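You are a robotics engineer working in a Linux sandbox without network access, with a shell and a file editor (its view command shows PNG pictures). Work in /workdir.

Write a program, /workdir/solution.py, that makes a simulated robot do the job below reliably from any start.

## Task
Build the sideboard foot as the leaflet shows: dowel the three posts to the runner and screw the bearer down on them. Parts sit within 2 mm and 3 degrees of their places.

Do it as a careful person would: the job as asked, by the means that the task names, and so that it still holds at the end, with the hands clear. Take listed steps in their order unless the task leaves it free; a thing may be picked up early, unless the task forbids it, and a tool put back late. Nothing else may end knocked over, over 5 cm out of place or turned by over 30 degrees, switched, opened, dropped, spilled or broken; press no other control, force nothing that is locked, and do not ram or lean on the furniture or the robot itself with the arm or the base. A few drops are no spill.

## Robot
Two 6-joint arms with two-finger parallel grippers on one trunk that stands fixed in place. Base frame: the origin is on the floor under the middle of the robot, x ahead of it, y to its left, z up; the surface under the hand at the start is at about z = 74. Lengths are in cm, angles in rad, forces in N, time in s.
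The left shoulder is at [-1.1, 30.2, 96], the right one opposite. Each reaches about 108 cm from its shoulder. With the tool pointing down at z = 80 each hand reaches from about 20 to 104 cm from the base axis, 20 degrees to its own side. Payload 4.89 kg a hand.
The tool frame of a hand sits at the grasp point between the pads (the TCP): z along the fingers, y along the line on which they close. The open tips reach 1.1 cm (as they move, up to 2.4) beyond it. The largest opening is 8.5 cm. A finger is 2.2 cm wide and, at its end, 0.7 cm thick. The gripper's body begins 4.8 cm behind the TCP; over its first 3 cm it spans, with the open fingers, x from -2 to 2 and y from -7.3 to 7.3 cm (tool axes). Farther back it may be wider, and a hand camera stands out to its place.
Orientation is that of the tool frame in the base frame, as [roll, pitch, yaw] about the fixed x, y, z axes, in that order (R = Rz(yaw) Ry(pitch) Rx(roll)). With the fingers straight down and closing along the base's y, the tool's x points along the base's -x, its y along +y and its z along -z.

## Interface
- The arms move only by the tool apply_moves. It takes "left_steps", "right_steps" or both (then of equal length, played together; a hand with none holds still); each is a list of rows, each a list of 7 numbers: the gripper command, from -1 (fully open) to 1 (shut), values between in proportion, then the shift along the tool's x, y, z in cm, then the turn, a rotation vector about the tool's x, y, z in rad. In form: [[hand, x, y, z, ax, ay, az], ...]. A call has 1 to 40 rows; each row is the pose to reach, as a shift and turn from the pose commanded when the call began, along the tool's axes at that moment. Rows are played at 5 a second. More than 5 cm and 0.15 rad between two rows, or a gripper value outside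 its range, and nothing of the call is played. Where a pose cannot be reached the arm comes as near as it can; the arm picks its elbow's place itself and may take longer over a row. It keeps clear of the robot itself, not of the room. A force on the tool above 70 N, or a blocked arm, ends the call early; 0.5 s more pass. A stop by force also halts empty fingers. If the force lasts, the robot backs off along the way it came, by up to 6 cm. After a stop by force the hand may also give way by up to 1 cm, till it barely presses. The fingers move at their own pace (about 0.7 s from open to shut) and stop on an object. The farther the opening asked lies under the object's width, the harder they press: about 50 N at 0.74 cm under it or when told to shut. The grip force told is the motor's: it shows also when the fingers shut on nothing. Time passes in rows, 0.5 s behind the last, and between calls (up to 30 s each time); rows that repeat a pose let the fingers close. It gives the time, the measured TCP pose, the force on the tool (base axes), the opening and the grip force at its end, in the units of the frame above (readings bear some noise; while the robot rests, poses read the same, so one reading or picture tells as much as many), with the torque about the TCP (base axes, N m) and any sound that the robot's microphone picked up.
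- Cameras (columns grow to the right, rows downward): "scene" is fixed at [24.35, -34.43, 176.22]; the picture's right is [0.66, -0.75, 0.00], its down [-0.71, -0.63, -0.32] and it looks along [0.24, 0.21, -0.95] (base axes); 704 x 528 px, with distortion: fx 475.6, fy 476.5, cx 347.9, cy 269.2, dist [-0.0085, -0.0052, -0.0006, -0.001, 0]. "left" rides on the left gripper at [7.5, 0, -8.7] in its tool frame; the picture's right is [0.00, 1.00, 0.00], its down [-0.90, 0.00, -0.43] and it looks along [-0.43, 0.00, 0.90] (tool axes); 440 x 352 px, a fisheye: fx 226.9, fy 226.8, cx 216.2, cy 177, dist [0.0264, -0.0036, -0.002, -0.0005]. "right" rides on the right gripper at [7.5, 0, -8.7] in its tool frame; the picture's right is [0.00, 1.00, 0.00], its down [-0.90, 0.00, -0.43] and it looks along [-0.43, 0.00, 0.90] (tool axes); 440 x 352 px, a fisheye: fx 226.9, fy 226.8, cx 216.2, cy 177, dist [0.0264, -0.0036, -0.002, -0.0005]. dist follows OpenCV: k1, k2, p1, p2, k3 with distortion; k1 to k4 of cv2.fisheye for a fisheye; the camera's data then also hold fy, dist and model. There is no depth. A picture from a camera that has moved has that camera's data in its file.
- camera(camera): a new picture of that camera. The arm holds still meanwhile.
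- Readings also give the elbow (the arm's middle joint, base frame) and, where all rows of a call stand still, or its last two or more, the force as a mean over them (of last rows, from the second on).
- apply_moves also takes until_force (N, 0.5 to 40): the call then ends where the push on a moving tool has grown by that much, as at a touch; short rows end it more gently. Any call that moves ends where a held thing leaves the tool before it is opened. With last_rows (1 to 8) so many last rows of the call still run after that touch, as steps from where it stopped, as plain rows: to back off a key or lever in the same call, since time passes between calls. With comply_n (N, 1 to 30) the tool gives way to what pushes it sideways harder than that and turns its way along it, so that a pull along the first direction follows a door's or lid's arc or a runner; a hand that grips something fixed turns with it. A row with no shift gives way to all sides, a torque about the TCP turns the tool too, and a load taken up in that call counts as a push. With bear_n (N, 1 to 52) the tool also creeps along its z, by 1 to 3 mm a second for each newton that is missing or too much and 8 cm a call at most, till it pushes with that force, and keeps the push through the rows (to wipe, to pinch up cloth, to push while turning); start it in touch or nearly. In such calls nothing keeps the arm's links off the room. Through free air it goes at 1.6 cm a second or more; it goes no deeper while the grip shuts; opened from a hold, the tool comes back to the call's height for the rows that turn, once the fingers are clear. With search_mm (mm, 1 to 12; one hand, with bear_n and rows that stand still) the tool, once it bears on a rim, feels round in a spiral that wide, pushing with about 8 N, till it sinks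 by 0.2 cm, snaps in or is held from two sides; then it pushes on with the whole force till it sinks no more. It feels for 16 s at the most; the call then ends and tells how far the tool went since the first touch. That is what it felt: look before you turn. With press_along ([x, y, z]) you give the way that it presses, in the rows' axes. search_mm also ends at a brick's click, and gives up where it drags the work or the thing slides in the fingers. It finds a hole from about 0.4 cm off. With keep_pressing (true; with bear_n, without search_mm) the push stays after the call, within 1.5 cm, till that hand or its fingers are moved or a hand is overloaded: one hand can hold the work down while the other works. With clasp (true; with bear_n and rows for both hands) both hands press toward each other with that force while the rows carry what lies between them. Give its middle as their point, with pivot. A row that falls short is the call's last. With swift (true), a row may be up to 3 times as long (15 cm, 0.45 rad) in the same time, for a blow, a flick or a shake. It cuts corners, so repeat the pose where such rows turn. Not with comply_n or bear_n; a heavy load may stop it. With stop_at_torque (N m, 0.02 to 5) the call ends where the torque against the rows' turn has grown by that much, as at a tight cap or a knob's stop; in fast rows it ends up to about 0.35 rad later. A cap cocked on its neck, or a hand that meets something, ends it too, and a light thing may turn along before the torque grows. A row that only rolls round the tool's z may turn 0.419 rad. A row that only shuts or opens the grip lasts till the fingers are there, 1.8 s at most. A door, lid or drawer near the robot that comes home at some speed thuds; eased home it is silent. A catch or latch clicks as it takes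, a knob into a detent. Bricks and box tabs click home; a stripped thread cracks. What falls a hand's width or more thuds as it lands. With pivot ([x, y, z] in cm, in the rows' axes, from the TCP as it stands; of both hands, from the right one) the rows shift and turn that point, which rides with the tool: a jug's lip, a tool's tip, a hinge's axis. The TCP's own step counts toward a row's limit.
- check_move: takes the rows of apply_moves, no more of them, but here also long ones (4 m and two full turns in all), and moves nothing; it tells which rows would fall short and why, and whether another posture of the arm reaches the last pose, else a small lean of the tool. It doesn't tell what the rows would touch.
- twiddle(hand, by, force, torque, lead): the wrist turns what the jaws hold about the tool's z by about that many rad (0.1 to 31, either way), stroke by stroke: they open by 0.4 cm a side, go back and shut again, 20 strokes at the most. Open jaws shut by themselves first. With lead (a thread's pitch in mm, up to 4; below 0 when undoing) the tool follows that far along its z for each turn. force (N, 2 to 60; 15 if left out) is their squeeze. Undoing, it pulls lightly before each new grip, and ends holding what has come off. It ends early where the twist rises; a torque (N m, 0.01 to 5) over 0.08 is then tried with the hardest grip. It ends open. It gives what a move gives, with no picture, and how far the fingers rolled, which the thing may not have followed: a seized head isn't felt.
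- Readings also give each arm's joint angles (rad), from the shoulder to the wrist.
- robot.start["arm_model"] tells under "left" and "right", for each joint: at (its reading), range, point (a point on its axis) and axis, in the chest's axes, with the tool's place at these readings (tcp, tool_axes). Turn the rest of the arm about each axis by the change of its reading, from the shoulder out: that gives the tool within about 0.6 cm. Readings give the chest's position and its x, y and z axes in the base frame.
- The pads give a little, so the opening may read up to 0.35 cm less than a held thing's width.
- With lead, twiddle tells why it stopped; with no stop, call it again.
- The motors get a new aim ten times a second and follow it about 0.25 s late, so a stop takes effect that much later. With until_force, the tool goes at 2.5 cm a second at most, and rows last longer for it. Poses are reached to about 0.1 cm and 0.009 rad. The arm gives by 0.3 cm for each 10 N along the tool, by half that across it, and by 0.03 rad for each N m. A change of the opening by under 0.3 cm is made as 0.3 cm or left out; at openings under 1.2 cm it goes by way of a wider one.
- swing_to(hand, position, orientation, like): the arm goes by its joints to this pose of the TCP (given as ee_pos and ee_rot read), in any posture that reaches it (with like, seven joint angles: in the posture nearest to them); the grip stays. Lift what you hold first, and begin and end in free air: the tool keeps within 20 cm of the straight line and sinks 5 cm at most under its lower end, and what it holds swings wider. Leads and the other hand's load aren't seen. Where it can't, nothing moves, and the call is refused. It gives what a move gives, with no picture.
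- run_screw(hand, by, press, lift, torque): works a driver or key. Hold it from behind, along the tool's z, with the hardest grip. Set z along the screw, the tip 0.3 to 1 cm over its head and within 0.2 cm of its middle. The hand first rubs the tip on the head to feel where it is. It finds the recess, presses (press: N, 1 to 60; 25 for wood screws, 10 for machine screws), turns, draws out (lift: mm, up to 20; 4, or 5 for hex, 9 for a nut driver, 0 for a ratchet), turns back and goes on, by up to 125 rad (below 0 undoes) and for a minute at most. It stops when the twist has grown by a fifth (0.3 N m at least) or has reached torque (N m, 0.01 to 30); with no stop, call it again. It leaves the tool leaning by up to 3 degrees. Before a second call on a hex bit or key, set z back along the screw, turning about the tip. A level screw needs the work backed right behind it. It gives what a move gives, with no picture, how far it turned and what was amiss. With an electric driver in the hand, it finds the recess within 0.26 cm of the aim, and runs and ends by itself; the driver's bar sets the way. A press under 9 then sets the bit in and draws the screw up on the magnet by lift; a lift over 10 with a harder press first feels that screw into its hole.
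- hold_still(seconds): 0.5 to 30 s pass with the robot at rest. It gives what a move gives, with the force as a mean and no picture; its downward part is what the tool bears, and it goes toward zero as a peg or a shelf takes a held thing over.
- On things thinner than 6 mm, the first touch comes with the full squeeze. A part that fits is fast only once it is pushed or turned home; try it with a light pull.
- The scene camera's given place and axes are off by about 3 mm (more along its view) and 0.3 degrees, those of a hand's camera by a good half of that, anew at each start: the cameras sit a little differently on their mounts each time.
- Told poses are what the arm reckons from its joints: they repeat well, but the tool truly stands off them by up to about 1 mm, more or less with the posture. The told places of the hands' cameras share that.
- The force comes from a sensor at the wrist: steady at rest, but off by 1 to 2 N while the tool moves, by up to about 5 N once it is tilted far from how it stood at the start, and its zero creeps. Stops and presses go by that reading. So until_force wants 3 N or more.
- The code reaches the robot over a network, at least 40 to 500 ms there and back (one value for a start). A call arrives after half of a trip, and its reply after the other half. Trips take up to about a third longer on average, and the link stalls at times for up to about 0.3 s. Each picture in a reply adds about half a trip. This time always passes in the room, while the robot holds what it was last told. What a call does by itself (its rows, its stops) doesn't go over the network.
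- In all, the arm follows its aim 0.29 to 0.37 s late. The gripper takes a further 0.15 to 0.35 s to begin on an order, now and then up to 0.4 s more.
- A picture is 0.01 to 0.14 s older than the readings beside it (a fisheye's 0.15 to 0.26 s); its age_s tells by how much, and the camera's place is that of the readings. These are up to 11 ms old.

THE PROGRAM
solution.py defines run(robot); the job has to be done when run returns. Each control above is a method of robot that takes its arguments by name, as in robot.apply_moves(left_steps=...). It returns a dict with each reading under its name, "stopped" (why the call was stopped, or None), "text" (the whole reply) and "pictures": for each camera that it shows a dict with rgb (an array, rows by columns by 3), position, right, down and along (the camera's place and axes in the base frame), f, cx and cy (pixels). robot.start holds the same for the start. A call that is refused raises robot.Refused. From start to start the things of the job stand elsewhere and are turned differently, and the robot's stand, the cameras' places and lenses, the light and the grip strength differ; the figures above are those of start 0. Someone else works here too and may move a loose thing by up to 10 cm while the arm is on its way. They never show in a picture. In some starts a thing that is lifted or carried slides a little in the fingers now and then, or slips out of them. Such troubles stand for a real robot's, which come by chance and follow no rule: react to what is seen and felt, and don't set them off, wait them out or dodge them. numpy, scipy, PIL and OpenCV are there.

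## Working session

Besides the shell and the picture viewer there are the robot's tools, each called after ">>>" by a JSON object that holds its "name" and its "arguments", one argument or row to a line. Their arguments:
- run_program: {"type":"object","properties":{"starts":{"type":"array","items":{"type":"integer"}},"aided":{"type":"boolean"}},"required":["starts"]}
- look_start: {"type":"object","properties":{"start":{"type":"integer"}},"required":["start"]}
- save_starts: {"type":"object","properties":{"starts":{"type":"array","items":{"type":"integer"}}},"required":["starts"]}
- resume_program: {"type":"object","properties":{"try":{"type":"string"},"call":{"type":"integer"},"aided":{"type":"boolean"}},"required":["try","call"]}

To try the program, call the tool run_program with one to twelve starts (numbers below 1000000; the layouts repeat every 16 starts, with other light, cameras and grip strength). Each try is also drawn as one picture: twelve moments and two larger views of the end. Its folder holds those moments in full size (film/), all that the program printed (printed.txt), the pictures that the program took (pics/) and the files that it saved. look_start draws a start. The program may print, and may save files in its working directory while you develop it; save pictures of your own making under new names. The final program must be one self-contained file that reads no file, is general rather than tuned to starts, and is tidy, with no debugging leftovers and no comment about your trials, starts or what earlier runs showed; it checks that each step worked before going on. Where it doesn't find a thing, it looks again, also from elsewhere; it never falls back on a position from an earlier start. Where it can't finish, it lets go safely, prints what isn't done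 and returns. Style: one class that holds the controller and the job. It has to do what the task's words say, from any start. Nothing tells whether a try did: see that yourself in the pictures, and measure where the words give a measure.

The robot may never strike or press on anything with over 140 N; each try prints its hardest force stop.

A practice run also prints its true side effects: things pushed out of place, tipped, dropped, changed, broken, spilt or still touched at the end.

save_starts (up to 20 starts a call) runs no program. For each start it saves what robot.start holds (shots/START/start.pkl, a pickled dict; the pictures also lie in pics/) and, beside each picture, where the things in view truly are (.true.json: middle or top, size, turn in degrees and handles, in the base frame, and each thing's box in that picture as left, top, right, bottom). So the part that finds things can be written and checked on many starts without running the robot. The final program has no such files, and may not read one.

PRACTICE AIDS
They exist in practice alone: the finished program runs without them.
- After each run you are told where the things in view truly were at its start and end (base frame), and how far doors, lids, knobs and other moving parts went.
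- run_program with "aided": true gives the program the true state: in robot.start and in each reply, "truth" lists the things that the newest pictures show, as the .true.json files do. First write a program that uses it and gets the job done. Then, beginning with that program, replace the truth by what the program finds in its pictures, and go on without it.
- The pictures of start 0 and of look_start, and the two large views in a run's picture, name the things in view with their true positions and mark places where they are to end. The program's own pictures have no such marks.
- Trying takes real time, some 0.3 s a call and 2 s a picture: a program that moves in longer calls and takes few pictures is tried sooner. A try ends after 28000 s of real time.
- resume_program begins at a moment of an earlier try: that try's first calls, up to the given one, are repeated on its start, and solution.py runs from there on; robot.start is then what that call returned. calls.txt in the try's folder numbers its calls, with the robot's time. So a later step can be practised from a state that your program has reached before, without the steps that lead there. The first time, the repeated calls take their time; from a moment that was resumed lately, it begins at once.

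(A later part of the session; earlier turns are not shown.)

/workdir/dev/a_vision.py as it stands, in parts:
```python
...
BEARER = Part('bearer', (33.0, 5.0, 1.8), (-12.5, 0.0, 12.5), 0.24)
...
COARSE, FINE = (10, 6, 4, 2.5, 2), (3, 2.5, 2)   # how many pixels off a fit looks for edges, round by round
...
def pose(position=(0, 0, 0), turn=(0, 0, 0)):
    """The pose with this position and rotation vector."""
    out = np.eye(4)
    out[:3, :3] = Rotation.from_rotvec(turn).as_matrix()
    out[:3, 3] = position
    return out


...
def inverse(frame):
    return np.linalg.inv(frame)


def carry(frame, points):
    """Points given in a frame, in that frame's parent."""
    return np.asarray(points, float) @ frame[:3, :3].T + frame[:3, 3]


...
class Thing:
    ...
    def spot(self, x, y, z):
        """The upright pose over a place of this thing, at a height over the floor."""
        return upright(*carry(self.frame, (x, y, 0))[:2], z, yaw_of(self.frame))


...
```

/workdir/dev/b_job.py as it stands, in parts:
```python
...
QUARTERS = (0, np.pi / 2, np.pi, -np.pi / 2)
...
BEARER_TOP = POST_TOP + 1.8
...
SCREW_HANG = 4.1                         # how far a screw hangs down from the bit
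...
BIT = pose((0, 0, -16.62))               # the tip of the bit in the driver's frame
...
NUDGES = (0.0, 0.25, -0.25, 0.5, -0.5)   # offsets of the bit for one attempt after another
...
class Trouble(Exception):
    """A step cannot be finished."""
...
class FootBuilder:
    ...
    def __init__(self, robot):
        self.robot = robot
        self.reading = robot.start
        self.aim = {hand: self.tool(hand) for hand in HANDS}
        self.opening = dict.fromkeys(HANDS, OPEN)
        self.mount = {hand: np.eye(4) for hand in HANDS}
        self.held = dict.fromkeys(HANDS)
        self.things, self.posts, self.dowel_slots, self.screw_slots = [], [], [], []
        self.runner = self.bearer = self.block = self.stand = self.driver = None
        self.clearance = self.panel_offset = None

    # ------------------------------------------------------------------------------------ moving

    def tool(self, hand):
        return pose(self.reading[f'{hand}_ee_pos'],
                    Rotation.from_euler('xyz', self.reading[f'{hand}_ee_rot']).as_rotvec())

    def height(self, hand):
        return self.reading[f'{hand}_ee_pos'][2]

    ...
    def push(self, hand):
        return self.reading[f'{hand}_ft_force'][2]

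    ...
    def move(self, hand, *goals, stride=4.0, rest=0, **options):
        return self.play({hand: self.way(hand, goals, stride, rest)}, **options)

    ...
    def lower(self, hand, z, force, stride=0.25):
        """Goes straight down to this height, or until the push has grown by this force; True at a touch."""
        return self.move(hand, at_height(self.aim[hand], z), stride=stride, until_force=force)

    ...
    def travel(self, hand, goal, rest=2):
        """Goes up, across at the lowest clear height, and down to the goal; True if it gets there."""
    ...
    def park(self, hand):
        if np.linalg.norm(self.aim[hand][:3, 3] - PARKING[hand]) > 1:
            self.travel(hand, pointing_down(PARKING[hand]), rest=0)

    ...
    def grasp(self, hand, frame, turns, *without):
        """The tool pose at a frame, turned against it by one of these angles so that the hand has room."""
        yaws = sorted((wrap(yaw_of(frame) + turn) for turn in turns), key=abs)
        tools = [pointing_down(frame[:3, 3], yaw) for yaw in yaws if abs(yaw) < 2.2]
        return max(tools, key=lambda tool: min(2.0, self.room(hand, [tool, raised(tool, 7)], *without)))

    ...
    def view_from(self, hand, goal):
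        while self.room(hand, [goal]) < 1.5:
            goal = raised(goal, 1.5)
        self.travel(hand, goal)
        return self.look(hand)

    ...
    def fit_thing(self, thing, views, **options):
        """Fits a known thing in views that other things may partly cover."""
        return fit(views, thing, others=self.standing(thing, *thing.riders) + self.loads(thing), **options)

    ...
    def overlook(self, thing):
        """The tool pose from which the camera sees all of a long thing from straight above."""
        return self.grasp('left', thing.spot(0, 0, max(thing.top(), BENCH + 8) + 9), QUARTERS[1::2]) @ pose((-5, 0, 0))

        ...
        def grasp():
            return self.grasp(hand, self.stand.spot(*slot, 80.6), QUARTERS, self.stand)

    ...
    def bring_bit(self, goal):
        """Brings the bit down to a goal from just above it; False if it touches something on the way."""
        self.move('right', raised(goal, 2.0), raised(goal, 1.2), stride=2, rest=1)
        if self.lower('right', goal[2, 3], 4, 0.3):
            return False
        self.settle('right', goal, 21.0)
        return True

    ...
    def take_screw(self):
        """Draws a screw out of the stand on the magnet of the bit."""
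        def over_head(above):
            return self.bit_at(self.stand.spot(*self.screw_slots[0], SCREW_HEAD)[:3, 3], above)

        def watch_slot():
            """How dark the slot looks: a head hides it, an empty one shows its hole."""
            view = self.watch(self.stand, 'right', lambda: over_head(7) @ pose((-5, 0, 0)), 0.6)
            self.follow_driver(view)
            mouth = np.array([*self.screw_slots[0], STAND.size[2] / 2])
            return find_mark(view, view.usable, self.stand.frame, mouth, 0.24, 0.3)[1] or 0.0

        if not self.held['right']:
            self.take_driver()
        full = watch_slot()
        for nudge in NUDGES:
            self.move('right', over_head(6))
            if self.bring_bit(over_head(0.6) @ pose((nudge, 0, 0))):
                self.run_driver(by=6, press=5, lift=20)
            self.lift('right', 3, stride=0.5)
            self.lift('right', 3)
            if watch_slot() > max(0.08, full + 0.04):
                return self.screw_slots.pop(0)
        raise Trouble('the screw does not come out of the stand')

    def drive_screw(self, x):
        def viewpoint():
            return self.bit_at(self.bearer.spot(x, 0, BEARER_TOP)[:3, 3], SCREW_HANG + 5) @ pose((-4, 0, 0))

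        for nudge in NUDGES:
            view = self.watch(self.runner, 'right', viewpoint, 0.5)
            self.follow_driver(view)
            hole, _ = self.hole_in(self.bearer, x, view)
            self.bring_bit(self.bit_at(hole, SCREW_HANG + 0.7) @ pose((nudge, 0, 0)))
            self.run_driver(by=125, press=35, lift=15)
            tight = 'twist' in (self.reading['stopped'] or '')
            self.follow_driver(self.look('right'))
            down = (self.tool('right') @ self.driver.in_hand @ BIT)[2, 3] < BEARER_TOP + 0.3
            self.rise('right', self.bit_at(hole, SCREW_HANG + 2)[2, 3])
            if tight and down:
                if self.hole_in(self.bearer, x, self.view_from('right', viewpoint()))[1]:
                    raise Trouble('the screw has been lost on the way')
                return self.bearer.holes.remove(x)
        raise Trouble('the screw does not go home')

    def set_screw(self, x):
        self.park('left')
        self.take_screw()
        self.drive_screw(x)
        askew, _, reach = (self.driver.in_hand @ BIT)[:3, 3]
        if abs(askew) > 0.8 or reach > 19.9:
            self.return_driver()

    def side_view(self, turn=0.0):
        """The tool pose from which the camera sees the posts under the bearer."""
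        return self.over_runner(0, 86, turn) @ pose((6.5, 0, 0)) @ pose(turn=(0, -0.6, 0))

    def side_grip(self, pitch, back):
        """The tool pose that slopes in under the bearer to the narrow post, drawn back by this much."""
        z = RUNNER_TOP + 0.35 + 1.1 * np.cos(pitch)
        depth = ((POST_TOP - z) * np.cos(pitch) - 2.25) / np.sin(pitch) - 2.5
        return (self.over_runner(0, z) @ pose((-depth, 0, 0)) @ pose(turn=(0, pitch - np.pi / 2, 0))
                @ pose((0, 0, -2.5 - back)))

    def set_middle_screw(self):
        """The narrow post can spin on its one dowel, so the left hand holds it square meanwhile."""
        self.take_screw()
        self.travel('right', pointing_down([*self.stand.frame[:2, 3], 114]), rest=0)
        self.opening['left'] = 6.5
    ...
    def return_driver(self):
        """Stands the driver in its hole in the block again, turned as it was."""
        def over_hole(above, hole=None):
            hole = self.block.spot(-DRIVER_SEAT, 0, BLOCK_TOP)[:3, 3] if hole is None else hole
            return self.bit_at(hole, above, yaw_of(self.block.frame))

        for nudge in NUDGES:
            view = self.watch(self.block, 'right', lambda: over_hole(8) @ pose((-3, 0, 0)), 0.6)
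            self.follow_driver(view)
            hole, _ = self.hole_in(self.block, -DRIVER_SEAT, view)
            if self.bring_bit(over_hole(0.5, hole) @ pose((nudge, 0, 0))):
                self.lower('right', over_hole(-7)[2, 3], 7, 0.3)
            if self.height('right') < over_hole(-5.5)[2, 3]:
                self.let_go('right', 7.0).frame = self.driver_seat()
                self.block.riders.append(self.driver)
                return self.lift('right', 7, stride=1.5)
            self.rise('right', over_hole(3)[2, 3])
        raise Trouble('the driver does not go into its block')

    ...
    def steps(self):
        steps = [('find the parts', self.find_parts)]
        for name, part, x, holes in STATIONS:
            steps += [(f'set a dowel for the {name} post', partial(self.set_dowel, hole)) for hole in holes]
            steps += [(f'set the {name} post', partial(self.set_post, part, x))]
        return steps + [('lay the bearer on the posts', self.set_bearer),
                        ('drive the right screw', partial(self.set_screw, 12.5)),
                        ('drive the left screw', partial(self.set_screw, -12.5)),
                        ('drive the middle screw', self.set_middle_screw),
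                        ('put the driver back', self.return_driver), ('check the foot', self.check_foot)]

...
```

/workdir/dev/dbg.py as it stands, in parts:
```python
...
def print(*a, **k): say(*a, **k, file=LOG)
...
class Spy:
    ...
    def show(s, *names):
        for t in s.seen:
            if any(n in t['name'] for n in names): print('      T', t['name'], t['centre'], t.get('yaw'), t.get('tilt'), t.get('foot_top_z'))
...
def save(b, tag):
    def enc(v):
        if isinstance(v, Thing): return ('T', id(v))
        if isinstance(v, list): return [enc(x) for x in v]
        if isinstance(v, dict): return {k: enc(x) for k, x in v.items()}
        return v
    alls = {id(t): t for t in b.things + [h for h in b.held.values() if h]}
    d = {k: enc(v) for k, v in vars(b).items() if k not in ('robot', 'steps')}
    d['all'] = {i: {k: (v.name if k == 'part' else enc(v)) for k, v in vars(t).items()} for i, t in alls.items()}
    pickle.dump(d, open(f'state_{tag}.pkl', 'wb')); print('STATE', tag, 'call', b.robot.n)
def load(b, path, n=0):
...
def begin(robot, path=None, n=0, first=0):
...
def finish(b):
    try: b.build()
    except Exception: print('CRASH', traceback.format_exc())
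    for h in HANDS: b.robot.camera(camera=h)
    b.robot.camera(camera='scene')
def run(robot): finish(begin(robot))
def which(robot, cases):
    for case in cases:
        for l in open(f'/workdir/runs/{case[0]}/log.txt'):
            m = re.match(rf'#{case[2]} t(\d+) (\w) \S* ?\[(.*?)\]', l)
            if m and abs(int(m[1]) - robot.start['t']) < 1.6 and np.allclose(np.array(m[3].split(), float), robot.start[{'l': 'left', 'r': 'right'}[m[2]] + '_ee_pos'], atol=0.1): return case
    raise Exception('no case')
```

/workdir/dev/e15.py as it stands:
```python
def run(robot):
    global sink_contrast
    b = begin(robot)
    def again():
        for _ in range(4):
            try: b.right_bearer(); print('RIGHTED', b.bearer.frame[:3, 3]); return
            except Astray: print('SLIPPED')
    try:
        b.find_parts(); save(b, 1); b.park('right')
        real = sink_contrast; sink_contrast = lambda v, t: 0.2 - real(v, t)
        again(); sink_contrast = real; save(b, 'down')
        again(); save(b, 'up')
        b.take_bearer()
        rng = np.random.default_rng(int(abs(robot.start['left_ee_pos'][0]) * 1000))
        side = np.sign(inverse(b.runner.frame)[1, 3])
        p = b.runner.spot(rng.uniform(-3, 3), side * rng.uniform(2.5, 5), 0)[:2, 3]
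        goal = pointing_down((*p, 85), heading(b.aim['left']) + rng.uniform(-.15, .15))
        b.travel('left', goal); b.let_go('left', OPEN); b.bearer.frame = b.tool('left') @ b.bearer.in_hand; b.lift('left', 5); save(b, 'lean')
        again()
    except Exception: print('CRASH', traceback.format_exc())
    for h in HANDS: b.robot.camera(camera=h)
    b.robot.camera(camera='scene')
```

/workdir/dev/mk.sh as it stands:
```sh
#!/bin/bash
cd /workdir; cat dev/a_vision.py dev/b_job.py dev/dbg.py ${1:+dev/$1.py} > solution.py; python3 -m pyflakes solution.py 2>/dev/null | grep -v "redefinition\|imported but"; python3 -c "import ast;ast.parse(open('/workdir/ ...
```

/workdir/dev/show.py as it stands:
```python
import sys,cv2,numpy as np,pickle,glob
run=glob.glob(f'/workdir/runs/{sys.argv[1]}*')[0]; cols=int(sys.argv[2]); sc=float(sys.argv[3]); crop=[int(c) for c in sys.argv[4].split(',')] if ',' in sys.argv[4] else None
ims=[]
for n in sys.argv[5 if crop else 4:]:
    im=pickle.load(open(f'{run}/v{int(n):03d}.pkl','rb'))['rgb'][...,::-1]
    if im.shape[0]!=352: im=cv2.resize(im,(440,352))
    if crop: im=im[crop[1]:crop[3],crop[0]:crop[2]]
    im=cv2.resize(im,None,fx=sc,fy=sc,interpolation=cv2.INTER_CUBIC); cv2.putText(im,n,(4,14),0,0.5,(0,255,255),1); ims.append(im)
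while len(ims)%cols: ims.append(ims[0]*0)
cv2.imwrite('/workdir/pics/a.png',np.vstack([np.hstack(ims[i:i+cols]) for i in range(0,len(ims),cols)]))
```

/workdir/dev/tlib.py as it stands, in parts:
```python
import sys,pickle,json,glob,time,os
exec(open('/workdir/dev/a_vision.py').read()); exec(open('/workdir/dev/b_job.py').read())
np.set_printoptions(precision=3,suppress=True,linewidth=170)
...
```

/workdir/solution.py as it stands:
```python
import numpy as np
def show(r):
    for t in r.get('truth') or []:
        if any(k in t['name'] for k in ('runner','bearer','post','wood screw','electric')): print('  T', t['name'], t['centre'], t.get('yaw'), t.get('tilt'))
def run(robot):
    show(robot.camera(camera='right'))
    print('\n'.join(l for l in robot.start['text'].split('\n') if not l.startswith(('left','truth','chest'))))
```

```bash
cd /workdir; cp dev/a_vision.py dev/a_vision_037.py; cp dev/b_job.py dev/b_job_037.py; cat > /tmp/ed.py <<'EOF'
def sub(path, pairs):
    s = open(path).read()
    for a, b in pairs:
        assert s.count(a) == 1, (s.count(a), a)
        s = s.replace(a, b)
    open(path, 'w').write(s)
EOF
python3 - <<'EOF'
exec(open('/tmp/ed.py').read())
sub('dev/b_job.py', [
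("""        self.clearance = self.panel_offset = None
""", """        self.clearance = self.panel_offset = None
        self.hang = 0.0
"""),
("""        full = watch_slot()
        for nudge in NUDGES:
""", """        full = watch_slot()
        for nudge in NUDGES * 2:
"""),
("""                return self.screw_slots.pop(0)
""", """                self.hang = SCREW_HANG
                return self.screw_slots.pop(0)
"""),
("""            if tight and down:
""", """            if tight and down:
                self.hang = 0.0
"""),
("""    def set_screw(self, x):
        self.park('left')
        self.take_screw()
        self.drive_screw(x)
        askew, _, reach = (self.driver.in_hand @ BIT)[:3, 3]
        if abs(askew) > 0.8 or reach > 19.9:
            self.return_driver()
""", """    def set_screw(self, x):
        \"\"\"Fetches and drives a screw; a driver that has shifted far in the fingers is put back, to be taken anew.\"\"\"
        self.take_screw()
        self.drive_screw(x)
        askew, _, reach = (self.driver.in_hand @ BIT)[:3, 3]
        if abs(askew) > 0.8 or reach > 19.9:
            self.return_driver()

    def set_right_screw(self):
        \"\"\"The loose bearer can swivel round its first screw, so the left hand holds its far end down meanwhile.\"\"\"
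        self.opening['left'] = 0
        self.travel('left', self.grasp('left', self.bearer.spot(-14, 0, BEARER_TOP + 4), QUARTERS[1::2], self.bearer))
        try:
            self.lower('left', BEARER_TOP + 1.8, 4, 0.2)
            self.move('left', self.aim['left'], rest=7, bear_n=20, keep_pressing=True)
            self.aim['left'] = self.tool('left')
            if self.push('left') < 10 or abs(self.height('left') - 2.3 - BEARER_TOP) > 0.4:
                raise Trouble('the bearer cannot be held down')
            self.set_screw(12.5)
        finally:
            self.rise('left', BEARER_TOP + 7)
        self.park('left')
"""),
("""                        ('drive the right screw', partial(self.set_screw, 12.5)),
""", """                        ('drive the right screw', self.set_right_screw),
"""),
("""        \"\"\"Stands the driver in its hole in the block again, turned as it was.\"\"\"
""", """        \"\"\"Stands the driver in its hole in the block again, turned as it was; a screw on the bit goes in with it.\"\"\"
"""),
("""            if self.bring_bit(over_hole(0.5, hole) @ pose((nudge, 0, 0))):
""", """            if self.bring_bit(over_hole(self.hang + 0.5, hole) @ pose((nudge, 0, 0))):
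"""),
("""            if self.height('right') < over_hole(-5.5)[2, 3]:
""", """            if self.height('right') < over_hole(self.hang - 5.5)[2, 3]:
"""),
("""            self.rise('right', over_hole(3)[2, 3])
""", """            self.rise('right', over_hole(self.hang + 3)[2, 3])
"""),
])
EOF
grep -n '.\{121,\}' dev/b_job.py
cat > dev/e16.py <<'EOF'


def run(robot):
    case = which(robot, CASES)
    b = begin(robot, f'/workdir/runs/{case[0]}/state_10.pkl', case[2], first=10)
    b.hang = 0.0
    steps = b.steps
    b.steps = lambda: steps()[:STOP]
    _rise = b.rise
    def rise(hand, z):
        r = _rise(hand, z)
        if hand == 'left':
            before = b.bearer.frame
            v = b.view_from('left', b.overlook(b.bearer)); s = b.fit_thing(b.bearer, [v], reaches=FINE); b.robot.show('bearer', 'runner')
            print('AFTER vs laid', carry(inverse(LAID) @ s.frame, np.outer(BEARER.marks, (1, 0, 0)))[:, :2] - np.outer(BEARER.marks, (1, 0)))
        return r
    b.rise = rise
    LAID = b.bearer.frame.copy()
    b.clear_hands = lambda: None
    finish(b)
EOF
for r in runs/038_start165 runs/036_start15[0-8] runs/036_start16*; do echo $r $(grep "STATE 10" $r/log.txt) $(grep -B8 "STATE 10" $r/log.txt | grep " t[0-9]* l" | tail -1 | cut -c1-90); done; tail -12 dev/e15.py
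```

```text
runs/038_start165 STATE 10 call 243 #242 t473 l travel<watch<set_bearer [55.02 -6.27 93.4 ] F [-0.3 0.6 0.8] w 7.52 g 0
runs/036_start150 STATE 10 call 246 #245 t456 l travel<watch<set_bearer [54.6 -0.97 93.38] F [0. 0. 0.1] w 7.52 g 0
runs/036_start151 STATE 10 call 273 #272 t473 l travel<watch<set_bearer [52.09 -6.69 93.39] F [-0.8 0.4 -0.4] w 7.51 g 0
runs/036_start152 STATE 10 call 252 #251 t494 l travel<watch<set_bearer [52.9 -4.59 93.36] F [-0.7 0. 0.6] w 7.51 g 0
runs/036_start153 STATE 10 call 261 #260 t528 l travel<watch<set_bearer [47.91 -5.49 93.33] F [-0.1 0.2 0.2] w 7.53 g 0
runs/036_start154 STATE 10 call 238 #237 t442 l travel<watch<set_bearer [52.93 -1.24 93.4 ] F [-0.1 0.5 0. ] w 7.51 g 0
runs/036_start155 STATE 10 call 260 #259 t550 l travel<watch<set_bearer [48.55 -7.07 93.43] F [-0.6 -0.3 0.1] w 7.52 g 0
runs/036_start156 STATE 10 call 306 #305 t684 l travel<watch<set_bearer [ 60.86 -18.54 93.35] F [0.6 0.4 0. ] w 7.51 g 0
runs/036_start157 STATE 10 call 267 #266 t470 l travel<watch<set_bearer [ 59.21 -12.48 93.34] F [-0.6 0.2 0. ] w 7.51 g 0
runs/036_start158 STATE 10 call 250 #249 t532 l travel<watch<set_bearer [49.79 -6.8 93.42] F [-0.7 -0.6 0.2] w 7.51 g 0
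runs/036_start160 STATE 10 call 247 #246 t484 l travel<watch<set_bearer [58.74 -8.72 93.37] F [-0.3 0.2 0.1] w 7.52 g 0
runs/036_start161 STATE 10 call 244 #243 t498 l travel<watch<set_bearer [56.87 -6.55 93.38] F [-0.3 -0.4 0.1] w 7.51 g 0
        again(); sink_contrast = real; save(b, 'down')
        again(); save(b, 'up')
        b.take_bearer()
        rng = np.random.default_rng(int(abs(robot.start['left_ee_pos'][0]) * 1000))
        side = np.sign(inverse(b.runner.frame)[1, 3])
        p = b.runner.spot(rng.uniform(-3, 3), side * rng.uniform(2.5, 5), 0)[:2, 3]
        goal = pointing_down((*p, 85), heading(b.aim['left']) + rng.uniform(-.15, .15))
        b.travel('left', goal); b.let_go('left', OPEN); b.bearer.frame = b.tool('left') @ b.bearer.in_hand; b.lift('left', 5); save(b, 'lean')
        again()
    except Exception: print('CRASH', traceback.format_exc())
    for h in HANDS: b.robot.camera(camera=h)
    b.robot.camera(camera='scene')
```

```bash
cd /workdir; (echo; echo "CASES = [('038_start165', 10, 243)]; STOP = 2") >> dev/e16.py; sed -i "s/^def which(robot, cases):/def which(robot, cases):\n    if len(cases) == 1: return cases[0]/" dev/dbg.py; bash dev/mk.sh e16
```

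```text
(no output)
```

>>> {"name": "resume_program", "arguments": {
  "try": "038_start165",
  "call": 243,
  "aided": true
}}

```text
start 165: the program ran to its end; ended at 475 s after 3 calls; force stops 0; side effects: none; picture: runs/041_start165/film.png
truly, at the start (base frame, cm): foot runner middle [49.8, -6.0, 75.3], turned -94.0 degrees; wide post middle [42.8, 24.5, 77.0], turned 179.0 degrees; narrow post middle [56.9, 23.7, 77.0], turned -178.0 degrees; wide post middle [67.6, 11.7, 77.0], turned 158.0 degrees; foot bearer middle [37.3, -2.6, 74.9], turned -79.0 degrees; wooden dowel middle [33.8, -32.1, 77.8], turned -85.0 degrees; wooden dowel middle [34.1, -35.1, 77.8], turned -85.0 degrees; wood screw middle [34.4, -38.1, 76.6], turned -85.0 degrees; wooden dowel middle [34.6, -41.1, 77.8], turned -85.0 degrees; wood screw middle [36.9, -31.9, 76.6], turned -85.0 degrees; wooden dowel middle [37.1, -34.9, 77.8], turned -85.0 degrees; wooden dowel middle [37.3, -37.8, 77.8], turned -85.0 degrees; wood screw middle [37.6, -40.8, 76.6], turned -85.0 degrees; cross screwdriver middle [50.3, -44.4, 84.1], turned -114.0 degrees; electric cross screwdriver middle [53.7, -36.7, 89.9], turned -114.0 degrees; way bar (green end pushed in: it drives in; red: o middle [53.3, -36.5, 84.8], slid to 0.5 (shut -0.5, open 0.5)
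truly, at the end (base frame, cm): foot runner middle [50.0, -5.9, 75.3], turned -95.0 degrees; wide post middle [49.0, -18.4, 79.6], turned -146.0 degrees; narrow post middle [50.0, -5.9, 79.6], turned -108.0 degrees; wide post middle [51.0, 6.5, 79.6], turned -111.0 degrees; foot bearer middle [50.0, -5.9, 83.5], turned -95.0 degrees; wood screw middle [34.4, -38.1, 76.6], turned -85.0 degrees; wood screw middle [36.9, -31.9, 76.6], turned -85.0 degrees; wood screw middle [37.6, -40.8, 76.6], turned -85.0 degrees; cross screwdriver middle [50.3, -44.4, 84.1], turned -114.0 degrees; electric cross screwdriver middle [53.7, -36.7, 89.9], turned -114.0 degrees; way bar (green end pushed in: it drives in; red: o middle [53.3, -36.5, 84.8], slid to 0.5 (shut -0.5, open 0.5); electric cross screwdriver shaft middle [53.8, -36.8, 79.5], turned to -0.0 degrees (shut 0.0, open 360.0); foot leaflet middle [84.1, -22.3, 87.3], turned -97.0 degrees; tool block middle [52.0, -40.7, 77.5], turned -114.0 degrees; screw stand middle [35.7, -36.5, 75.9], turned -85.0 degrees
truly, parts that move: way bar (green end pushed in: it drives in; red: o slides from -5 (shut) to 5 (open) mm: 5 at the start, 5 to 5 on the way, 5 at the end; electric cross screwdriver shaft turns from 0 (shut) to 360 (open) degrees: -0 at the start, -0 to -0 on the way, -0 at the end
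```

```bash
cd /workdir; r=$(ls -d runs/* | tail -1); echo $r; cut -c1-200 $r/log.txt | grep -v "fit stand\|fit tool\|take_driver\|take_screw"
```

```text
runs/041_start165
CRASH Traceback (most recent call last):
  File "solution.py", line 1741, in persist
    try: return _persist(self, step)
                ~~~~~~~~^^^^^^^^^^^^
  File "solution.py", line 1607, in persist
    return step()
  File "solution.py", line 1776, in step
    save(b, i if not os.path.exists(f'state_{i}.pkl') else f'{i}_{b.robot.n}'); print('STEP', i, name); return f()
    ~~~~^^^^^^^^^^^^^^^^^^^^^^^^^^^^^^^^^^^^^^^^^^^^^^^^^^^^^^^^^^^^^^^^^^^^^^
  File "solution.py", line 1758, in save
    pickle.dump(d, open(f'state_{tag}.pkl', 'wb')); print('STATE', tag, 'call', b.robot.n)
    ~~~~~~~~~~~^^^^^^^^^^^^^^^^^^^^^^^^^^^^^^^^^^^
AttributeError: Can't get local object 'run.<locals>.rise'

Stopped: Can't get local object 'run.<locals>.rise'. Not done: drive the right screw; drive the left screw.
#244 pic l finish 
#245 pic r finish 
#246 pic s finish 
```

```bash
cd /workdir; sed -i "s/if k not in ('robot', 'steps')}/if k not in ('robot', 'steps', 'rise', 'clear_hands')}/" dev/dbg.py; bash dev/mk.sh e16
```

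```text
(no output)
```

>>> {"name": "resume_program", "arguments": {
  "try": "038_start165",
  "call": 243,
  "aided": true
}}

```text
start 165: the program ran to its end; ended at 828 s after 97 calls; force stops 0; side effects: foot drivers power is still touched; picture: runs/042_start165/film.png
truly, at the start (base frame, cm): foot runner middle [49.8, -6.0, 75.3], turned -94.0 degrees; wide post middle [42.8, 24.5, 77.0], turned 179.0 degrees; narrow post middle [56.9, 23.7, 77.0], turned -178.0 degrees; wide post middle [67.6, 11.7, 77.0], turned 158.0 degrees; foot bearer middle [37.3, -2.6, 74.9], turned -79.0 degrees; wooden dowel middle [33.8, -32.1, 77.8], turned -85.0 degrees; wooden dowel middle [34.1, -35.1, 77.8], turned -85.0 degrees; wood screw middle [34.4, -38.1, 76.6], turned -85.0 degrees; wooden dowel middle [34.6, -41.1, 77.8], turned -85.0 degrees; wood screw middle [36.9, -31.9, 76.6], turned -85.0 degrees; wooden dowel middle [37.1, -34.9, 77.8], turned -85.0 degrees; wooden dowel middle [37.3, -37.8, 77.8], turned -85.0 degrees; wood screw middle [37.6, -40.8, 76.6], turned -85.0 degrees; cross screwdriver middle [50.3, -44.4, 84.1], turned -114.0 degrees; electric cross screwdriver middle [53.7, -36.7, 89.9], turned -114.0 degrees; way bar (green end pushed in: it drives in; red: o middle [53.3, -36.5, 84.8], slid to 0.5 (shut -0.5, open 0.5)
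truly, at the end (base frame, cm): foot runner middle [50.1, -5.9, 75.3], turned -95.0 degrees; wide post middle [49.0, -18.4, 79.6], turned -105.0 degrees; narrow post middle [50.1, -5.9, 79.6], turned -147.0 degrees; wide post middle [51.1, 6.5, 79.6], turned -95.0 degrees; foot bearer middle [58.8, -22.3, 80.5], turned 156.0 degrees; wood screw middle [34.4, -38.1, 76.6], turned -85.0 degrees; wood screw middle [48.0, -17.4, 84.3], turned -17.0 degrees; wood screw middle [37.6, -40.9, 76.6], turned -86.0 degrees; electric cross screwdriver middle [54.2, 14.1, 113.8], turned -180.0 degrees; way bar (green end pushed in: it drives in; red: o middle [53.9, 14.6, 108.7], slid to 0.5 (shut -0.5, open 0.5); electric cross screwdriver shaft middle [53.6, 14.2, 103.4], turned to -10761.7 degrees (shut 0.0, open 360.0); striped model door middle [52.2, 42.5, 79.5], turned -90.0 degrees; striped model door middle [48.7, 42.5, 79.5], turned -90.0 degrees; wide back panel middle [55.7, 42.5, 79.5], turned -90.0 degrees; narrow back panel middle [59.2, 42.5, 79.5], turned -90.0 degrees; panel holder middle [57.5, 42.5, 75.5], turned -90.0 degrees
truly, parts that move: way bar (green end pushed in: it drives in; red: o slides from -5 (shut) to 5 (open) mm: 5 at the start, 5 to 5 on the way, 5 at the end; electric cross screwdriver shaft turns from 0 (shut) to 360 (open) degrees: -0 at the start, -10761.7 to -0 on the way, -10761.7 at the end
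```

```bash
cd /workdir; r=$(ls -d runs/* | tail -1); echo $r; cut -c1-200 $r/log.txt | grep -v "fit stand\|fit tool\|take_driver\|take_screw"
```

```text
runs/042_start165
STATE 10 call 243
STEP 10 drive the right screw
#244 t476 l travel<set_right_screw<persist<persist [51.16  8.05 88.37] F [0.5 0.4 1.8] w 0.0 g 36 
#245 t479 l lower<set_right_screw<persist<persist [51.14  8.06 86.73] F [0.  0.2 2.3] w 0.0 g 41 TOUCH
#246 t482 l set_right_screw<persist<persist [51.16  8.05 86.73] F [-3.7  2.1 19. ] w 0.0 g 41 
#271 t571 r travel<watch<drive_screw<set_screw [ 53.02 -18.33 112.98] F [ 0.3 -0.2 -3. ] w 4.19 g 49 
#272 pic r watch<drive_screw<set_screw<set_right_screw TIP true [-0.    0.04 19.33] model [ 0.32  0.   19.46]
   fit runner q0.54 n[84 50] m0 d [0.11 0.09 0.  ] [0.  0.  0.3] err [-0.02 -0.09  0.  ] fit_thing<best<watch<drive_scr
   fit runner q0.66 n[84 50] m0 d [0.11 0.06 0.  ] [0.  0.  0.2] err [-0.05 -0.09  0.  ] fit_thing<best<watch<drive_scr
#273 t573 r bring_bit<drive_screw<set_screw<set_right_sc [ 49.12 -18.49 109.73] F [-0.7  0.4 -2.1] w 4.19 g 50 
#274 t575 r lower<bring_bit<drive_screw<set_screw<set_ri [ 49.16 -18.46 108.52] F [-1.  -0.6 -2.3] w 4.19 g 50 
REFUSED run_screw the controller broke the call off; the robot may have moved
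#275 t648 l run_driver<drive_screw<set_screw<set_right_s [51.3   7.98 86.73] F [-0.2  0.3  0.9] w 0.0 g 36 
#275 t648 r run_driver<drive_screw<set_screw<set_right_s [ 48.9  -18.8  106.48] F [ 0.2  0.2 -2.6] w 4.19 g 50 
#276 pic r drive_screw<set_screw<set_right_screw<persist<persist TIP true [ 0.12 -0.02 19.83] model [ 0.29  0.   19.41]
#277 t650 r rise<rise<drive_screw<set_screw<set_right_sc [ 48.89 -18.82 110.24] F [-0.5  0.6 -2.9] w 4.19 g 50 
#278 t652 r travel<watch<drive_screw<set_screw [ 53.16 -18.5  113.43] F [-0.8  0.4 -2.9] w 4.19 g 50 
#279 pic r watch<drive_screw<set_screw<set_right_screw TIP true [ 0.09 -0.07 19.78] model [ 0.32  0.   19.92]
   fit runner q0.64 n[84 50] m0 d [-0.    0.11  0.  ] [0.  0.  0.4] err [ 0.06 -0.1   0.  ] fit_thing<best<watch<drive_scr
   fit runner q0.63 n[84 50] m0 d [-0.    0.11  0.  ] [0.  0.  0.4] err [ 0.06 -0.1   0.  ] fit_thing<best<watch<drive_scr
#280 t654 r bring_bit<drive_screw<set_screw<set_right_sc [ 49.05 -18.49 110.1 ] F [ 0.3  0.4 -2. ] w 4.19 g 49 
#281 t656 r lower<bring_bit<drive_screw<set_screw<set_ri [ 49.06 -18.48 108.88] F [ 0.   0.3 -1.8] w 4.19 g 50 
#282 t730 r run_driver<drive_screw<set_screw<set_right_s [ 48.92 -18.72 106.59] rot [ 179.81    0.8  -179.92] F [ 0.1 -0.1 -2.7] w 4.19 g 50 the bit has found no recess
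#283 pic r drive_screw<set_screw<set_right_screw<persist<persist TIP true [ 0.15 -0.05 19.69] model [ 0.24  0.   19.83]
#284 t732 r rise<rise<drive_screw<set_screw<set_right_sc [ 48.94 -18.75 110.35] F [-1.4  0.  -3.5] w 4.19 g 49 
#285 t734 r travel<watch<drive_screw<set_screw [ 53.45 -18.51 113.52] F [-1.7 -0.3 -3. ] w 4.19 g 50 
#286 pic r watch<drive_screw<set_screw<set_right_screw TIP true [ 0.14 -0.   19.77] model [ 0.33  0.   19.92]
   fit runner q0.56 n[84 50] m0 d [0.01 0.32 0.  ] [0.  0.  1.5] err [ 0.38 -0.13  0.  ] fit_thing<best<watch<drive_scr
   fit runner q0.78 n[84 50] m0 d [-0.   -0.14  0.  ] [ 0.   0.  -0.5] err [-0.08 -0.09  0.  ] fit_thing<best<watch<drive_scr
#287 t736 r bring_bit<drive_screw<set_screw<set_right_sc [ 49.45 -18.49 110.33] F [-0.4  0.6 -2.3] w 4.19 g 50 
#288 t738 r lower<bring_bit<drive_screw<set_screw<set_ri [ 49.47 -18.5  109.12] F [-1.  0. -3.] w 4.19 g 50 
#289 t776 r run_driver<drive_screw<set_screw<set_right_s [ 49.59 -18.42 104.03] rot [ 177.4     0.8  -179.81] F [1.4 0.4 4. ] w 4.19 g 49 the bit has left its recess
#290 pic r drive_screw<set_screw<set_right_screw<persist<persist TIP true [ 1.73  0.22 19.34] model [ 0.33  0.   19.97]
#291 t777 r rise<rise<drive_screw<set_screw<set_right_sc [ 49.56 -18.43 109.6 ] F [ 0.2  0.1 -3.4] w 4.19 g 50 
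#292 t779 r travel<watch<drive_screw<set_screw [ 53.12 -18.41 112.91] F [-1.3  0.3 -2.7] w 4.19 g 50 
#293 pic r watch<drive_screw<set_screw<set_right_screw TIP true [ 1.76  0.14 19.39] model [ 1.15  0.   19.25]
   fit runner q0.16 n[193 142] m0 d [-1.13 -4.3   0.  ] [  0.    0.  -22.9] err [-4.27  1.38  0.  ] fit_thing<best<watch<drive_scr
   fit runner q0.33 n[84 50] m0 d [-0.63 -0.25  0.  ] [ 0.   0.  -0.2] err [-0.28  0.56  0.  ] fit_thing<best<watch<drive_scr
#294 t782 r travel<look_around<find_again<watch [ 54.02 -16.92 117.84] F [-0.8 -0.6 -2.3] w 4.19 g 50 
#295 pic r look_around<find_again<watch<drive_screw<set_screw TIP true [ 1.73  0.14 19.34] model [ 1.15  0.   19.25]
#296 t785 r travel<look_around<find_again<watch [ 64.08  -5.93 117.97] F [-0.4  0.5 -3.6] w 4.19 g 50 
#297 pic r look_around<find_again<watch<drive_screw<set_screw TIP true [ 1.81  0.18 19.42] model [ 1.15  0.   19.25]
#298 t787 r travel<look_around<find_again<watch [ 55.8    3.03 118.09] F [ 8.  -9.4 -2.6] w 4.19 g 50 
      | right hand out of reach, approached as far as the arm can: row 4 (row 4: the arm would meet the other arm; short by 2.3 cm and 0.0 rad)
      | the left wrist leant on something, up to 12 N
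#299 pic r look_around<find_again<watch<drive_screw<set_screw TIP true [ 1.78  0.12 19.37] model [ 1.15  0.   19.25]
#300 t789 r travel<look_around<find_again<watch [ 45.81  -5.65 117.96] F [-0.6  0.6 -2.1] w 4.19 g 49 
      | the left wrist leant on something, up to 18 N
#301 pic r look_around<find_again<watch<drive_screw<set_screw TIP true [ 1.22  0.09 19.4 ] model [ 1.15  0.   19.25]
   fit runner q0.26 n[287 191] m0 d [-0.32 -0.05  0.  ] [0.  0.  0.6] err [-0.09  0.23  0.  ] fit_thing<find_again<watch<dri
   fit runner q0.23 n[277 232] m0 d [ 0.59 -0.47  0.  ] [0.  0.  1.5] err [ 12.29 -19.     0.  ] fit_thing<find_again<watch<dri
   fit runner q0.31 n[267 198] m0 d [-0.95 -0.07  0.  ] [0.  0.  0.7] err [0.69 9.62 0.  ] fit_thing<find_again<watch<dri
#302 t794 r travel<watch<drive_screw<set_screw [ 53.65  -8.74 113.08] F [-0.1  0.2 -2.4] w 4.19 g 50 
#303 pic r watch<drive_screw<set_screw<set_right_screw TIP true [ 1.21  0.07 19.34] model [ 1.15  0.   19.25]
   fit runner q0.21 n[84 50] m0 d [-0.39  0.56  0.  ] [0. 0. 5.] err [1.28 9.97 0.  ] fit_thing<best<watch<drive_scr
   fit runner q0.43 n[84 50] m0 d [-0.03 -0.25  0.  ] [0. 0. 0.] err [0.44 9.67 0.  ] fit_thing<best<watch<drive_scr
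#304 t796 r travel<look_around<find_again<watch [ 54.8   -7.32 118.02] F [-0.7  0.5 -2.4] w 4.19 g 50 
#305 pic r look_around<find_again<watch<drive_screw<set_screw TIP true [ 1.18  0.13 19.47] model [ 1.15  0.   19.25]
#306 t799 r travel<look_around<find_again<watch [ 64.83   3.7  118.09] F [-0.7  0.3 -2.7] w 4.19 g 50 
#307 pic r look_around<find_again<watch<drive_screw<set_screw TIP true [ 1.21  0.11 19.44] model [ 1.15  0.   19.25]
#308 t802 r travel<look_around<find_again<watch [ 54.84  14.7  118.03] F [-0.1 -0.3 -2.7] w 4.19 g 49 
#309 pic r look_around<find_again<watch<drive_screw<set_screw TIP true [ 1.27  0.11 19.48] model [ 1.15  0.   19.25]
#310 t803 r travel<look_around<find_again<watch [ 54.52  14.21 118.04] F [-0.5  0.6 -1.9] w 4.19 g 50 
      | right hand out of reach, approached as far as the arm can: row 1 (row 1: the arm would meet the other arm; short by 2.8 cm and 0.0 rad)
#311 pic r look_around<find_again<watch<drive_screw<set_screw TIP true [ 1.25  0.1  19.49] model [ 1.15  0.   19.25]
   fit runner q0.21 n[543 539] m0 d [-0.6  -1.92  0.  ] [ 0.   0.  -7.1] err [-1.93  0.6   0.  ] fit_thing<find_again<watch<dri
#312 t806 r travel<watch<drive_screw<set_screw [ 54.52  14.21 118.03] F [-0.5  0.4 -1.9] w 4.19 g 50 
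      | right hand out of reach, approached as far as the arm can: row 1 (row 1: the arm would meet the other arm; short by 3.2 cm and 0.0 rad)
#313 pic r watch<drive_screw<set_screw<set_right_screw TIP true [ 1.25  0.1  19.48] model [ 1.15  0.   19.25]
   fit runner q0.26 n[87 98] m0 d [-0.46  0.82  0.  ] [ 0.   0.  -0.1] err [-1.04  0.9   0.  ] fit_thing<best<watch<drive_scr
   fit runner q0.31 n[87 98] m0 d [ 0.08 -0.01  0.  ] [0.  0.  2.1] err [-1.96  0.53  0.  ] fit_thing<best<watch<drive_scr
#314 t808 r travel<look_around<find_again<watch [ 54.51  14.07 118.05] F [-0.3  0.5 -3. ] w 4.19 g 50 
      | right hand out of reach, approached as far as the arm can: row 1 (row 1: the arm would meet the other arm; short by 3.7 cm and 0.0 rad)
#315 pic r look_around<find_again<watch<drive_screw<set_screw TIP true [ 1.19  0.14 19.5 ] model [ 1.15  0.   19.25]
#316 t809 r travel<look_around<find_again<watch [ 54.51  14.08 118.03] F [-0.4  0.7 -3. ] w 4.19 g 50 
      | right hand out of reach, approached as far as the arm can: row 1 (row 1: the arm would meet the other arm; short by 3.5 cm and 0.0 rad)
#317 pic r look_around<find_again<watch<drive_screw<set_screw TIP true [ 1.19  0.13 19.48] model [ 1.15  0.   19.25]
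#318 t810 r travel<look_around<find_again<watch [ 54.51  14.08 118.03] F [-0.4  0.6 -2.9] w 4.19 g 50 
      | right hand out of reach, approached as far as the arm can: row 1 (row 1: the arm would meet the other arm; short by 2.2 cm and 0.0 rad)
#319 pic r look_around<find_again<watch<drive_screw<set_screw TIP true [ 1.19  0.13 19.48] model [ 1.15  0.   19.25]
#320 t812 r travel<look_around<find_again<watch [ 54.51  14.08 118.03] F [-0.1  0.6 -3.1] w 4.19 g 50 
      | right hand out of reach, approached as far as the arm can: row 1 (row 1: the arm would meet the other arm; short by 3.7 cm and 0.0 rad)
#321 pic r look_around<find_again<watch<drive_screw<set_screw TIP true [ 1.19  0.13 19.48] model [ 1.15  0.   19.25]
#322 t814 r travel<watch<drive_screw<set_screw [ 54.51  14.08 118.03] F [-0.4  0.4 -2.7] w 4.19 g 50 
      | right hand out of reach, approached as far as the arm can: row 1 (row 1: the arm would meet the other arm; short by 4.0 cm and 0.0 rad)
#323 pic r watch<drive_screw<set_screw<set_right_screw TIP true [ 1.19  0.13 19.48] model [ 1.15  0.   19.25]
   fit runner q0.31 n[128 130] m0 d [-0.19  3.21  0.  ] [ 0.   0.  -8.4] err [1.26 0.16 0.  ] fit_thing<best<watch<drive_scr
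   fit runner q0.29 n[87 98] m0 d [-0.19  0.01  0.  ] [0.  0.  2.2] err [-1.88  0.79  0.  ] fit_thing<best<watch<drive_scr
#324 t816 r travel<look_around<find_again<watch [ 54.51  14.08 118.03] F [-0.2  0.5 -2.9] w 4.19 g 50 
      | right hand out of reach, approached as far as the arm can: row 1 (row 1: the arm would meet the other arm; short by 3.8 cm and 0.0 rad)
#325 pic r look_around<find_again<watch<drive_screw<set_screw TIP true [ 1.19  0.13 19.48] model [ 1.15  0.   19.25]
#326 t817 r travel<look_around<find_again<watch [ 54.51  14.08 118.03] F [-0.5  0.6 -3. ] w 4.19 g 49 
      | right hand out of reach, approached as far as the arm can: row 1 (row 1: the arm would meet the other arm; short by 3.5 cm and 0.0 rad)
#327 pic r look_around<find_again<watch<drive_screw<set_screw TIP true [ 1.19  0.13 19.48] model [ 1.15  0.   19.25]
#328 t819 r travel<look_around<find_again<watch [ 54.51  14.08 118.03] F [-0.3  0.4 -3. ] w 4.19 g 50 
      | right hand out of reach, approached as far as the arm can: row 1 (row 1: the arm would meet the other arm; short by 2.2 cm and 0.0 rad)
#329 pic r look_around<find_again<watch<drive_screw<set_screw TIP true [ 1.19  0.13 19.48] model [ 1.15  0.   19.25]
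#330 t820 r travel<look_around<find_again<watch [ 54.51  14.08 118.03] F [-0.4  0.4 -2.9] w 4.19 g 50 
      | right hand out of reach, approached as far as the arm can: row 1 (row 1: the arm would meet the other arm; short by 3.7 cm and 0.0 rad)
#331 pic r look_around<find_again<watch<drive_screw<set_screw TIP true [ 1.19  0.13 19.48] model [ 1.15  0.   19.25]
#332 t823 l rise<rise<set_right_screw<persist [51.34  8.01 86.7 ] F [-0.2  0.   0.5] w 0.0 g 37 
      | left hand out of reach, approached as far as the arm can: row 1 (row 1: the arm would meet the other arm; short by 1.6 cm and 0.0 rad)
#333 t824 l rise<rise<set_right_screw<persist [51.34  8.01 86.7 ] F [-0.2 -0.4  0.9] w 0.0 g 36 
      | left hand out of reach, approached as far as the arm can: row 1 (row 1: the arm would meet the other arm; short by 1.6 cm and 0.0 rad)
#334 t825 l rise<rise<set_right_screw<persist [51.34  8.01 86.7 ] F [-0.2 -0.2  0.5] w 0.0 g 36 
      | left hand out of reach, approached as far as the arm can: row 1 (row 1: the arm would meet the other arm; short by 1.6 cm and 0.0 rad)
#335 t826 l travel<rise<set_right_screw [51.34  8.01 86.7 ] F [0.  0.2 0.5] w 0.0 g 37 
      | left hand out of reach, approached as far as the arm can: row 1 (row 1: the arm would meet the other arm; short by 3.4 cm and 0.0 rad)
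#336 pic l rise<set_right_screw<persist<persist 
   fit bearer q0.15 n[44 22] m0 d [ 0.12 -0.19  0.  ] [ 0.   0.  -0.7] err [-10.82  16.93   3.  ] fit_thing<rise<set_right_screw
      T foot runner [50.1, -5.9, 75.3] -95.0 180 [74.0, 76.6]
      T foot bearer [58.8, -22.3, 80.5] 156.0 160 [73.9, 87.0]
AFTER vs laid [[-0.23 -0.52]
 [-0.33 -2.08]
 [-0.43 -3.63]]
STATE fall336 call 336
Stopped: the runner is lost. Not done: drive the right screw; drive the left screw.
#337 pic l finish 
#338 pic r finish TIP true [ 1.19  0.13 19.48] model [ 1.15  0.   19.25]
#339 pic s finish 
```

```bash
cd /workdir; r=runs/042_start165; sed -n '/#246/,/#272/p' $r/log.txt | cut -c1-200 | grep -v "fit "; python3 - <<'EOF'
import pickle,glob
for f in sorted(glob.glob('/workdir/runs/042*/v2[6-9]*.pkl')):
    d=pickle.load(open(f,'rb'))
    print(f[-8:],d['who'][:20],[(t['name'][-6:],t['centre'],t.get('yaw'),t.get('tilt')) for t in d['truth'] if (t['name']=='wood screw' and t['centre'][2]>78) or 'bearer' in t['name'] or t['name']=='wide post' and t['centre'][1]<-10])
EOF
python3 dev/show.py 042 3 1.3 272 276 279 283 286 290
```

```text
#246 t482 l set_right_screw<persist<persist [51.16  8.05 86.73] F [-3.7  2.1 19. ] w 0.0 g 41 
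#247 t485 r travel<watch<take_driver<take_screw [ 53.3  -36.72 100.96] F [-0.9  0.8  1.3] w 7.07 g 0 
#248 pic r watch<take_driver<take_screw<set_screw<set_right_screw 
#249 t489 r travel<take_driver<take_screw<set_screw [ 53.57 -36.68 100.93] F [-0.5  0.5 -0.1] w 7.07 g 0 
#250 pic r take_driver<take_screw<set_screw<set_right_screw 
#251 t492 r travel<close_on<take_driver<take_screw<set_s [ 53.54 -36.66  99.03] F [-0.2  0.6  0.6] w 7.07 g 0 
#252 t495 r lower<close_on<take_driver<take_screw<set_sc [ 53.46 -36.65  93.55] F [-0.3 -0.3  1.2] w 7.07 g 0 
#253 t496 r settle<close_on<take_driver<take_screw<set_s [ 53.64 -36.7   93.61] F [-0.4  0.2  0.9] w 7.07 g 0 
#254 t498 r jaws<close_on<take_driver<take_screw<set_scr [ 53.63 -36.67  93.58] F [0.3 0.2 0.5] w 4.19 g 50 
#255 pic r take_driver<take_screw<set_screw<set_right_screw<persist TIP true [ 0.21 -0.03 18.93] model [-0.   -0.   18.95]
#256 t501 r take_driver<take_screw<set_screw<set_right_s [ 53.65 -36.7  101.57] F [-1.   0.6 -2.8] w 4.19 g 51 
#257 t506 r travel<watch<watch_slot<take_screw [ 41.85 -31.82 104.71] F [-0.2  1.  -2.3] w 4.19 g 49 
#258 pic r watch<watch_slot<take_screw<set_screw<set_right_screw TIP true [ 0.05  0.03 19.36] model [-0.   -0.   18.95]
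#259 t508 r take_screw<set_screw<set_right_screw<persist [ 36.81 -31.78 104.18] F [ 0.1  0.1 -2.3] w 4.19 g 50 
#260 t509 r bring_bit<take_screw<set_screw<set_right_scr [ 36.76 -31.79 100.05] F [ 0.1  0.5 -1.8] w 4.19 g 49 
#261 t511 r lower<bring_bit<take_screw<set_screw<set_rig [ 36.88 -31.77  98.77] F [-0.8  0.3 -2.5] w 4.19 g 50 
#262 t513 r settle<bring_bit<take_screw<set_screw<set_ri [ 36.76 -31.81  98.81] F [-0.7  0.2 -2.7] w 4.19 g 50 
#263 t514 r settle<bring_bit<take_screw<set_screw<set_ri [ 36.68 -31.72  98.81] F [-0.5  0.1 -2.2] w 4.19 g 50 
#264 t515 r settle<bring_bit<take_screw<set_screw<set_ri [ 36.84 -31.73  98.87] F [-0.5  0.6 -2.2] w 4.19 g 50 
#265 t516 r settle<bring_bit<take_screw<set_screw<set_ri [ 36.77 -31.73  98.79] F [-0.6  0.7 -2.1] w 4.19 g 49 
#266 t560 r run_driver<take_screw<set_screw<set_right_sc [ 36.65 -31.92  99.93] rot [178.83   0.57 113.8 ] F [-0.7  0.6 -2.5] w 4.19 g 49 
#267 t562 r take_screw<set_screw<set_right_screw [ 36.57 -31.9  102.94] F [-0.3  0.  -3. ] w 4.19 g 50 
#268 t564 r take_screw<set_screw<set_right_screw [ 36.6  -31.89 105.87] F [-0.6  0.7 -3.2] w 4.19 g 50 
#269 t567 r travel<watch<watch_slot<take_screw [ 41.8  -31.88 105.27] F [-0.7  0.5 -1.4] w 4.19 g 50 
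#270 pic r watch<watch_slot<take_screw<set_screw<set_right_screw TIP true [ 0.03 -0.05 19.32] model [ 0.23  0.   19.45]
#271 t571 r travel<watch<drive_screw<set_screw [ 53.02 -18.33 112.98] F [ 0.3 -0.2 -3. ] w 4.19 g 49 
#272 pic r watch<drive_screw<set_screw<set_right_screw TIP true [-0.    0.04 19.33] model [ 0.32  0.   19.46]
v270.pkl watch<watch_slot<tak [('e post', [49.0, -18.4, 79.6], 11.0, 90), ('bearer', [50.1, -6.0, 83.5], -94.0, 180), (' screw', [41.9, -31.9, 83.9], -93.0, 0)]
v272.pkl watch<drive_screw<se [('e post', [49.0, -18.4, 79.6], 55.0, 90), ('bearer', [50.1, -6.0, 83.5], -94.0, 180), (' screw', [53.3, -18.3, 91.6], -94.0, 1)]
v276.pkl drive_screw<set_scre [('e post', [49.0, -18.4, 79.6], -153.0, 90), ('bearer', [50.2, -6.0, 83.5], -94.0, 180), (' screw', [49.3, -18.6, 84.7], 122.0, 4)]
v279.pkl watch<drive_screw<se [('e post', [49.0, -18.4, 79.6], -130.0, 90), ('bearer', [50.2, -6.0, 83.5], -94.0, 180), (' screw', [53.4, -18.5, 91.7], 119.0, 1)]
v283.pkl drive_screw<set_scre [('e post', [49.0, -18.4, 79.6], -128.0, 90), ('bearer', [50.2, -6.0, 83.5], -94.0, 180), (' screw', [49.2, -18.6, 84.9], 133.0, 4)]
v286.pkl watch<drive_screw<se [('e post', [49.0, -18.4, 79.6], -89.0, 90), ('bearer', [50.2, -6.0, 83.5], -94.0, 180), (' screw', [53.6, -18.5, 91.8], 133.0, 1)]
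v290.pkl drive_screw<set_scre [('e post', [49.0, -18.4, 79.6], -54.0, 90), ('bearer', [59.7, -22.3, 82.6], 156.0, 174), (' screw', [48.6, -17.3, 85.0], 1.0, 11)]
v293.pkl watch<drive_screw<se [('e post', [49.0, -18.4, 79.6], -105.0, 90), ('bearer', [58.8, -22.3, 80.5], 156.0, 160), (' screw', [48.0, -17.4, 84.3], -17.0, 23)]
v295.pkl look_around<find_aga [('e post', [49.0, -18.4, 79.6], -105.0, 90), ('bearer', [58.8, -22.3, 80.5], 156.0, 160), (' screw', [48.0, -17.4, 84.3], -17.0, 23)]
v297.pkl look_around<find_aga [('e post', [49.0, -18.4, 79.6], -105.0, 90), ('bearer', [58.8, -22.3, 80.5], 156.0, 160), (' screw', [48.0, -17.4, 84.3], -17.0, 23)]
v299.pkl look_around<find_aga [('e post', [49.0, -18.4, 79.6], -105.0, 90), ('bearer', [58.8, -22.3, 80.5], 156.0, 160), (' screw', [48.0, -17.4, 84.3], -17.0, 23)]
```

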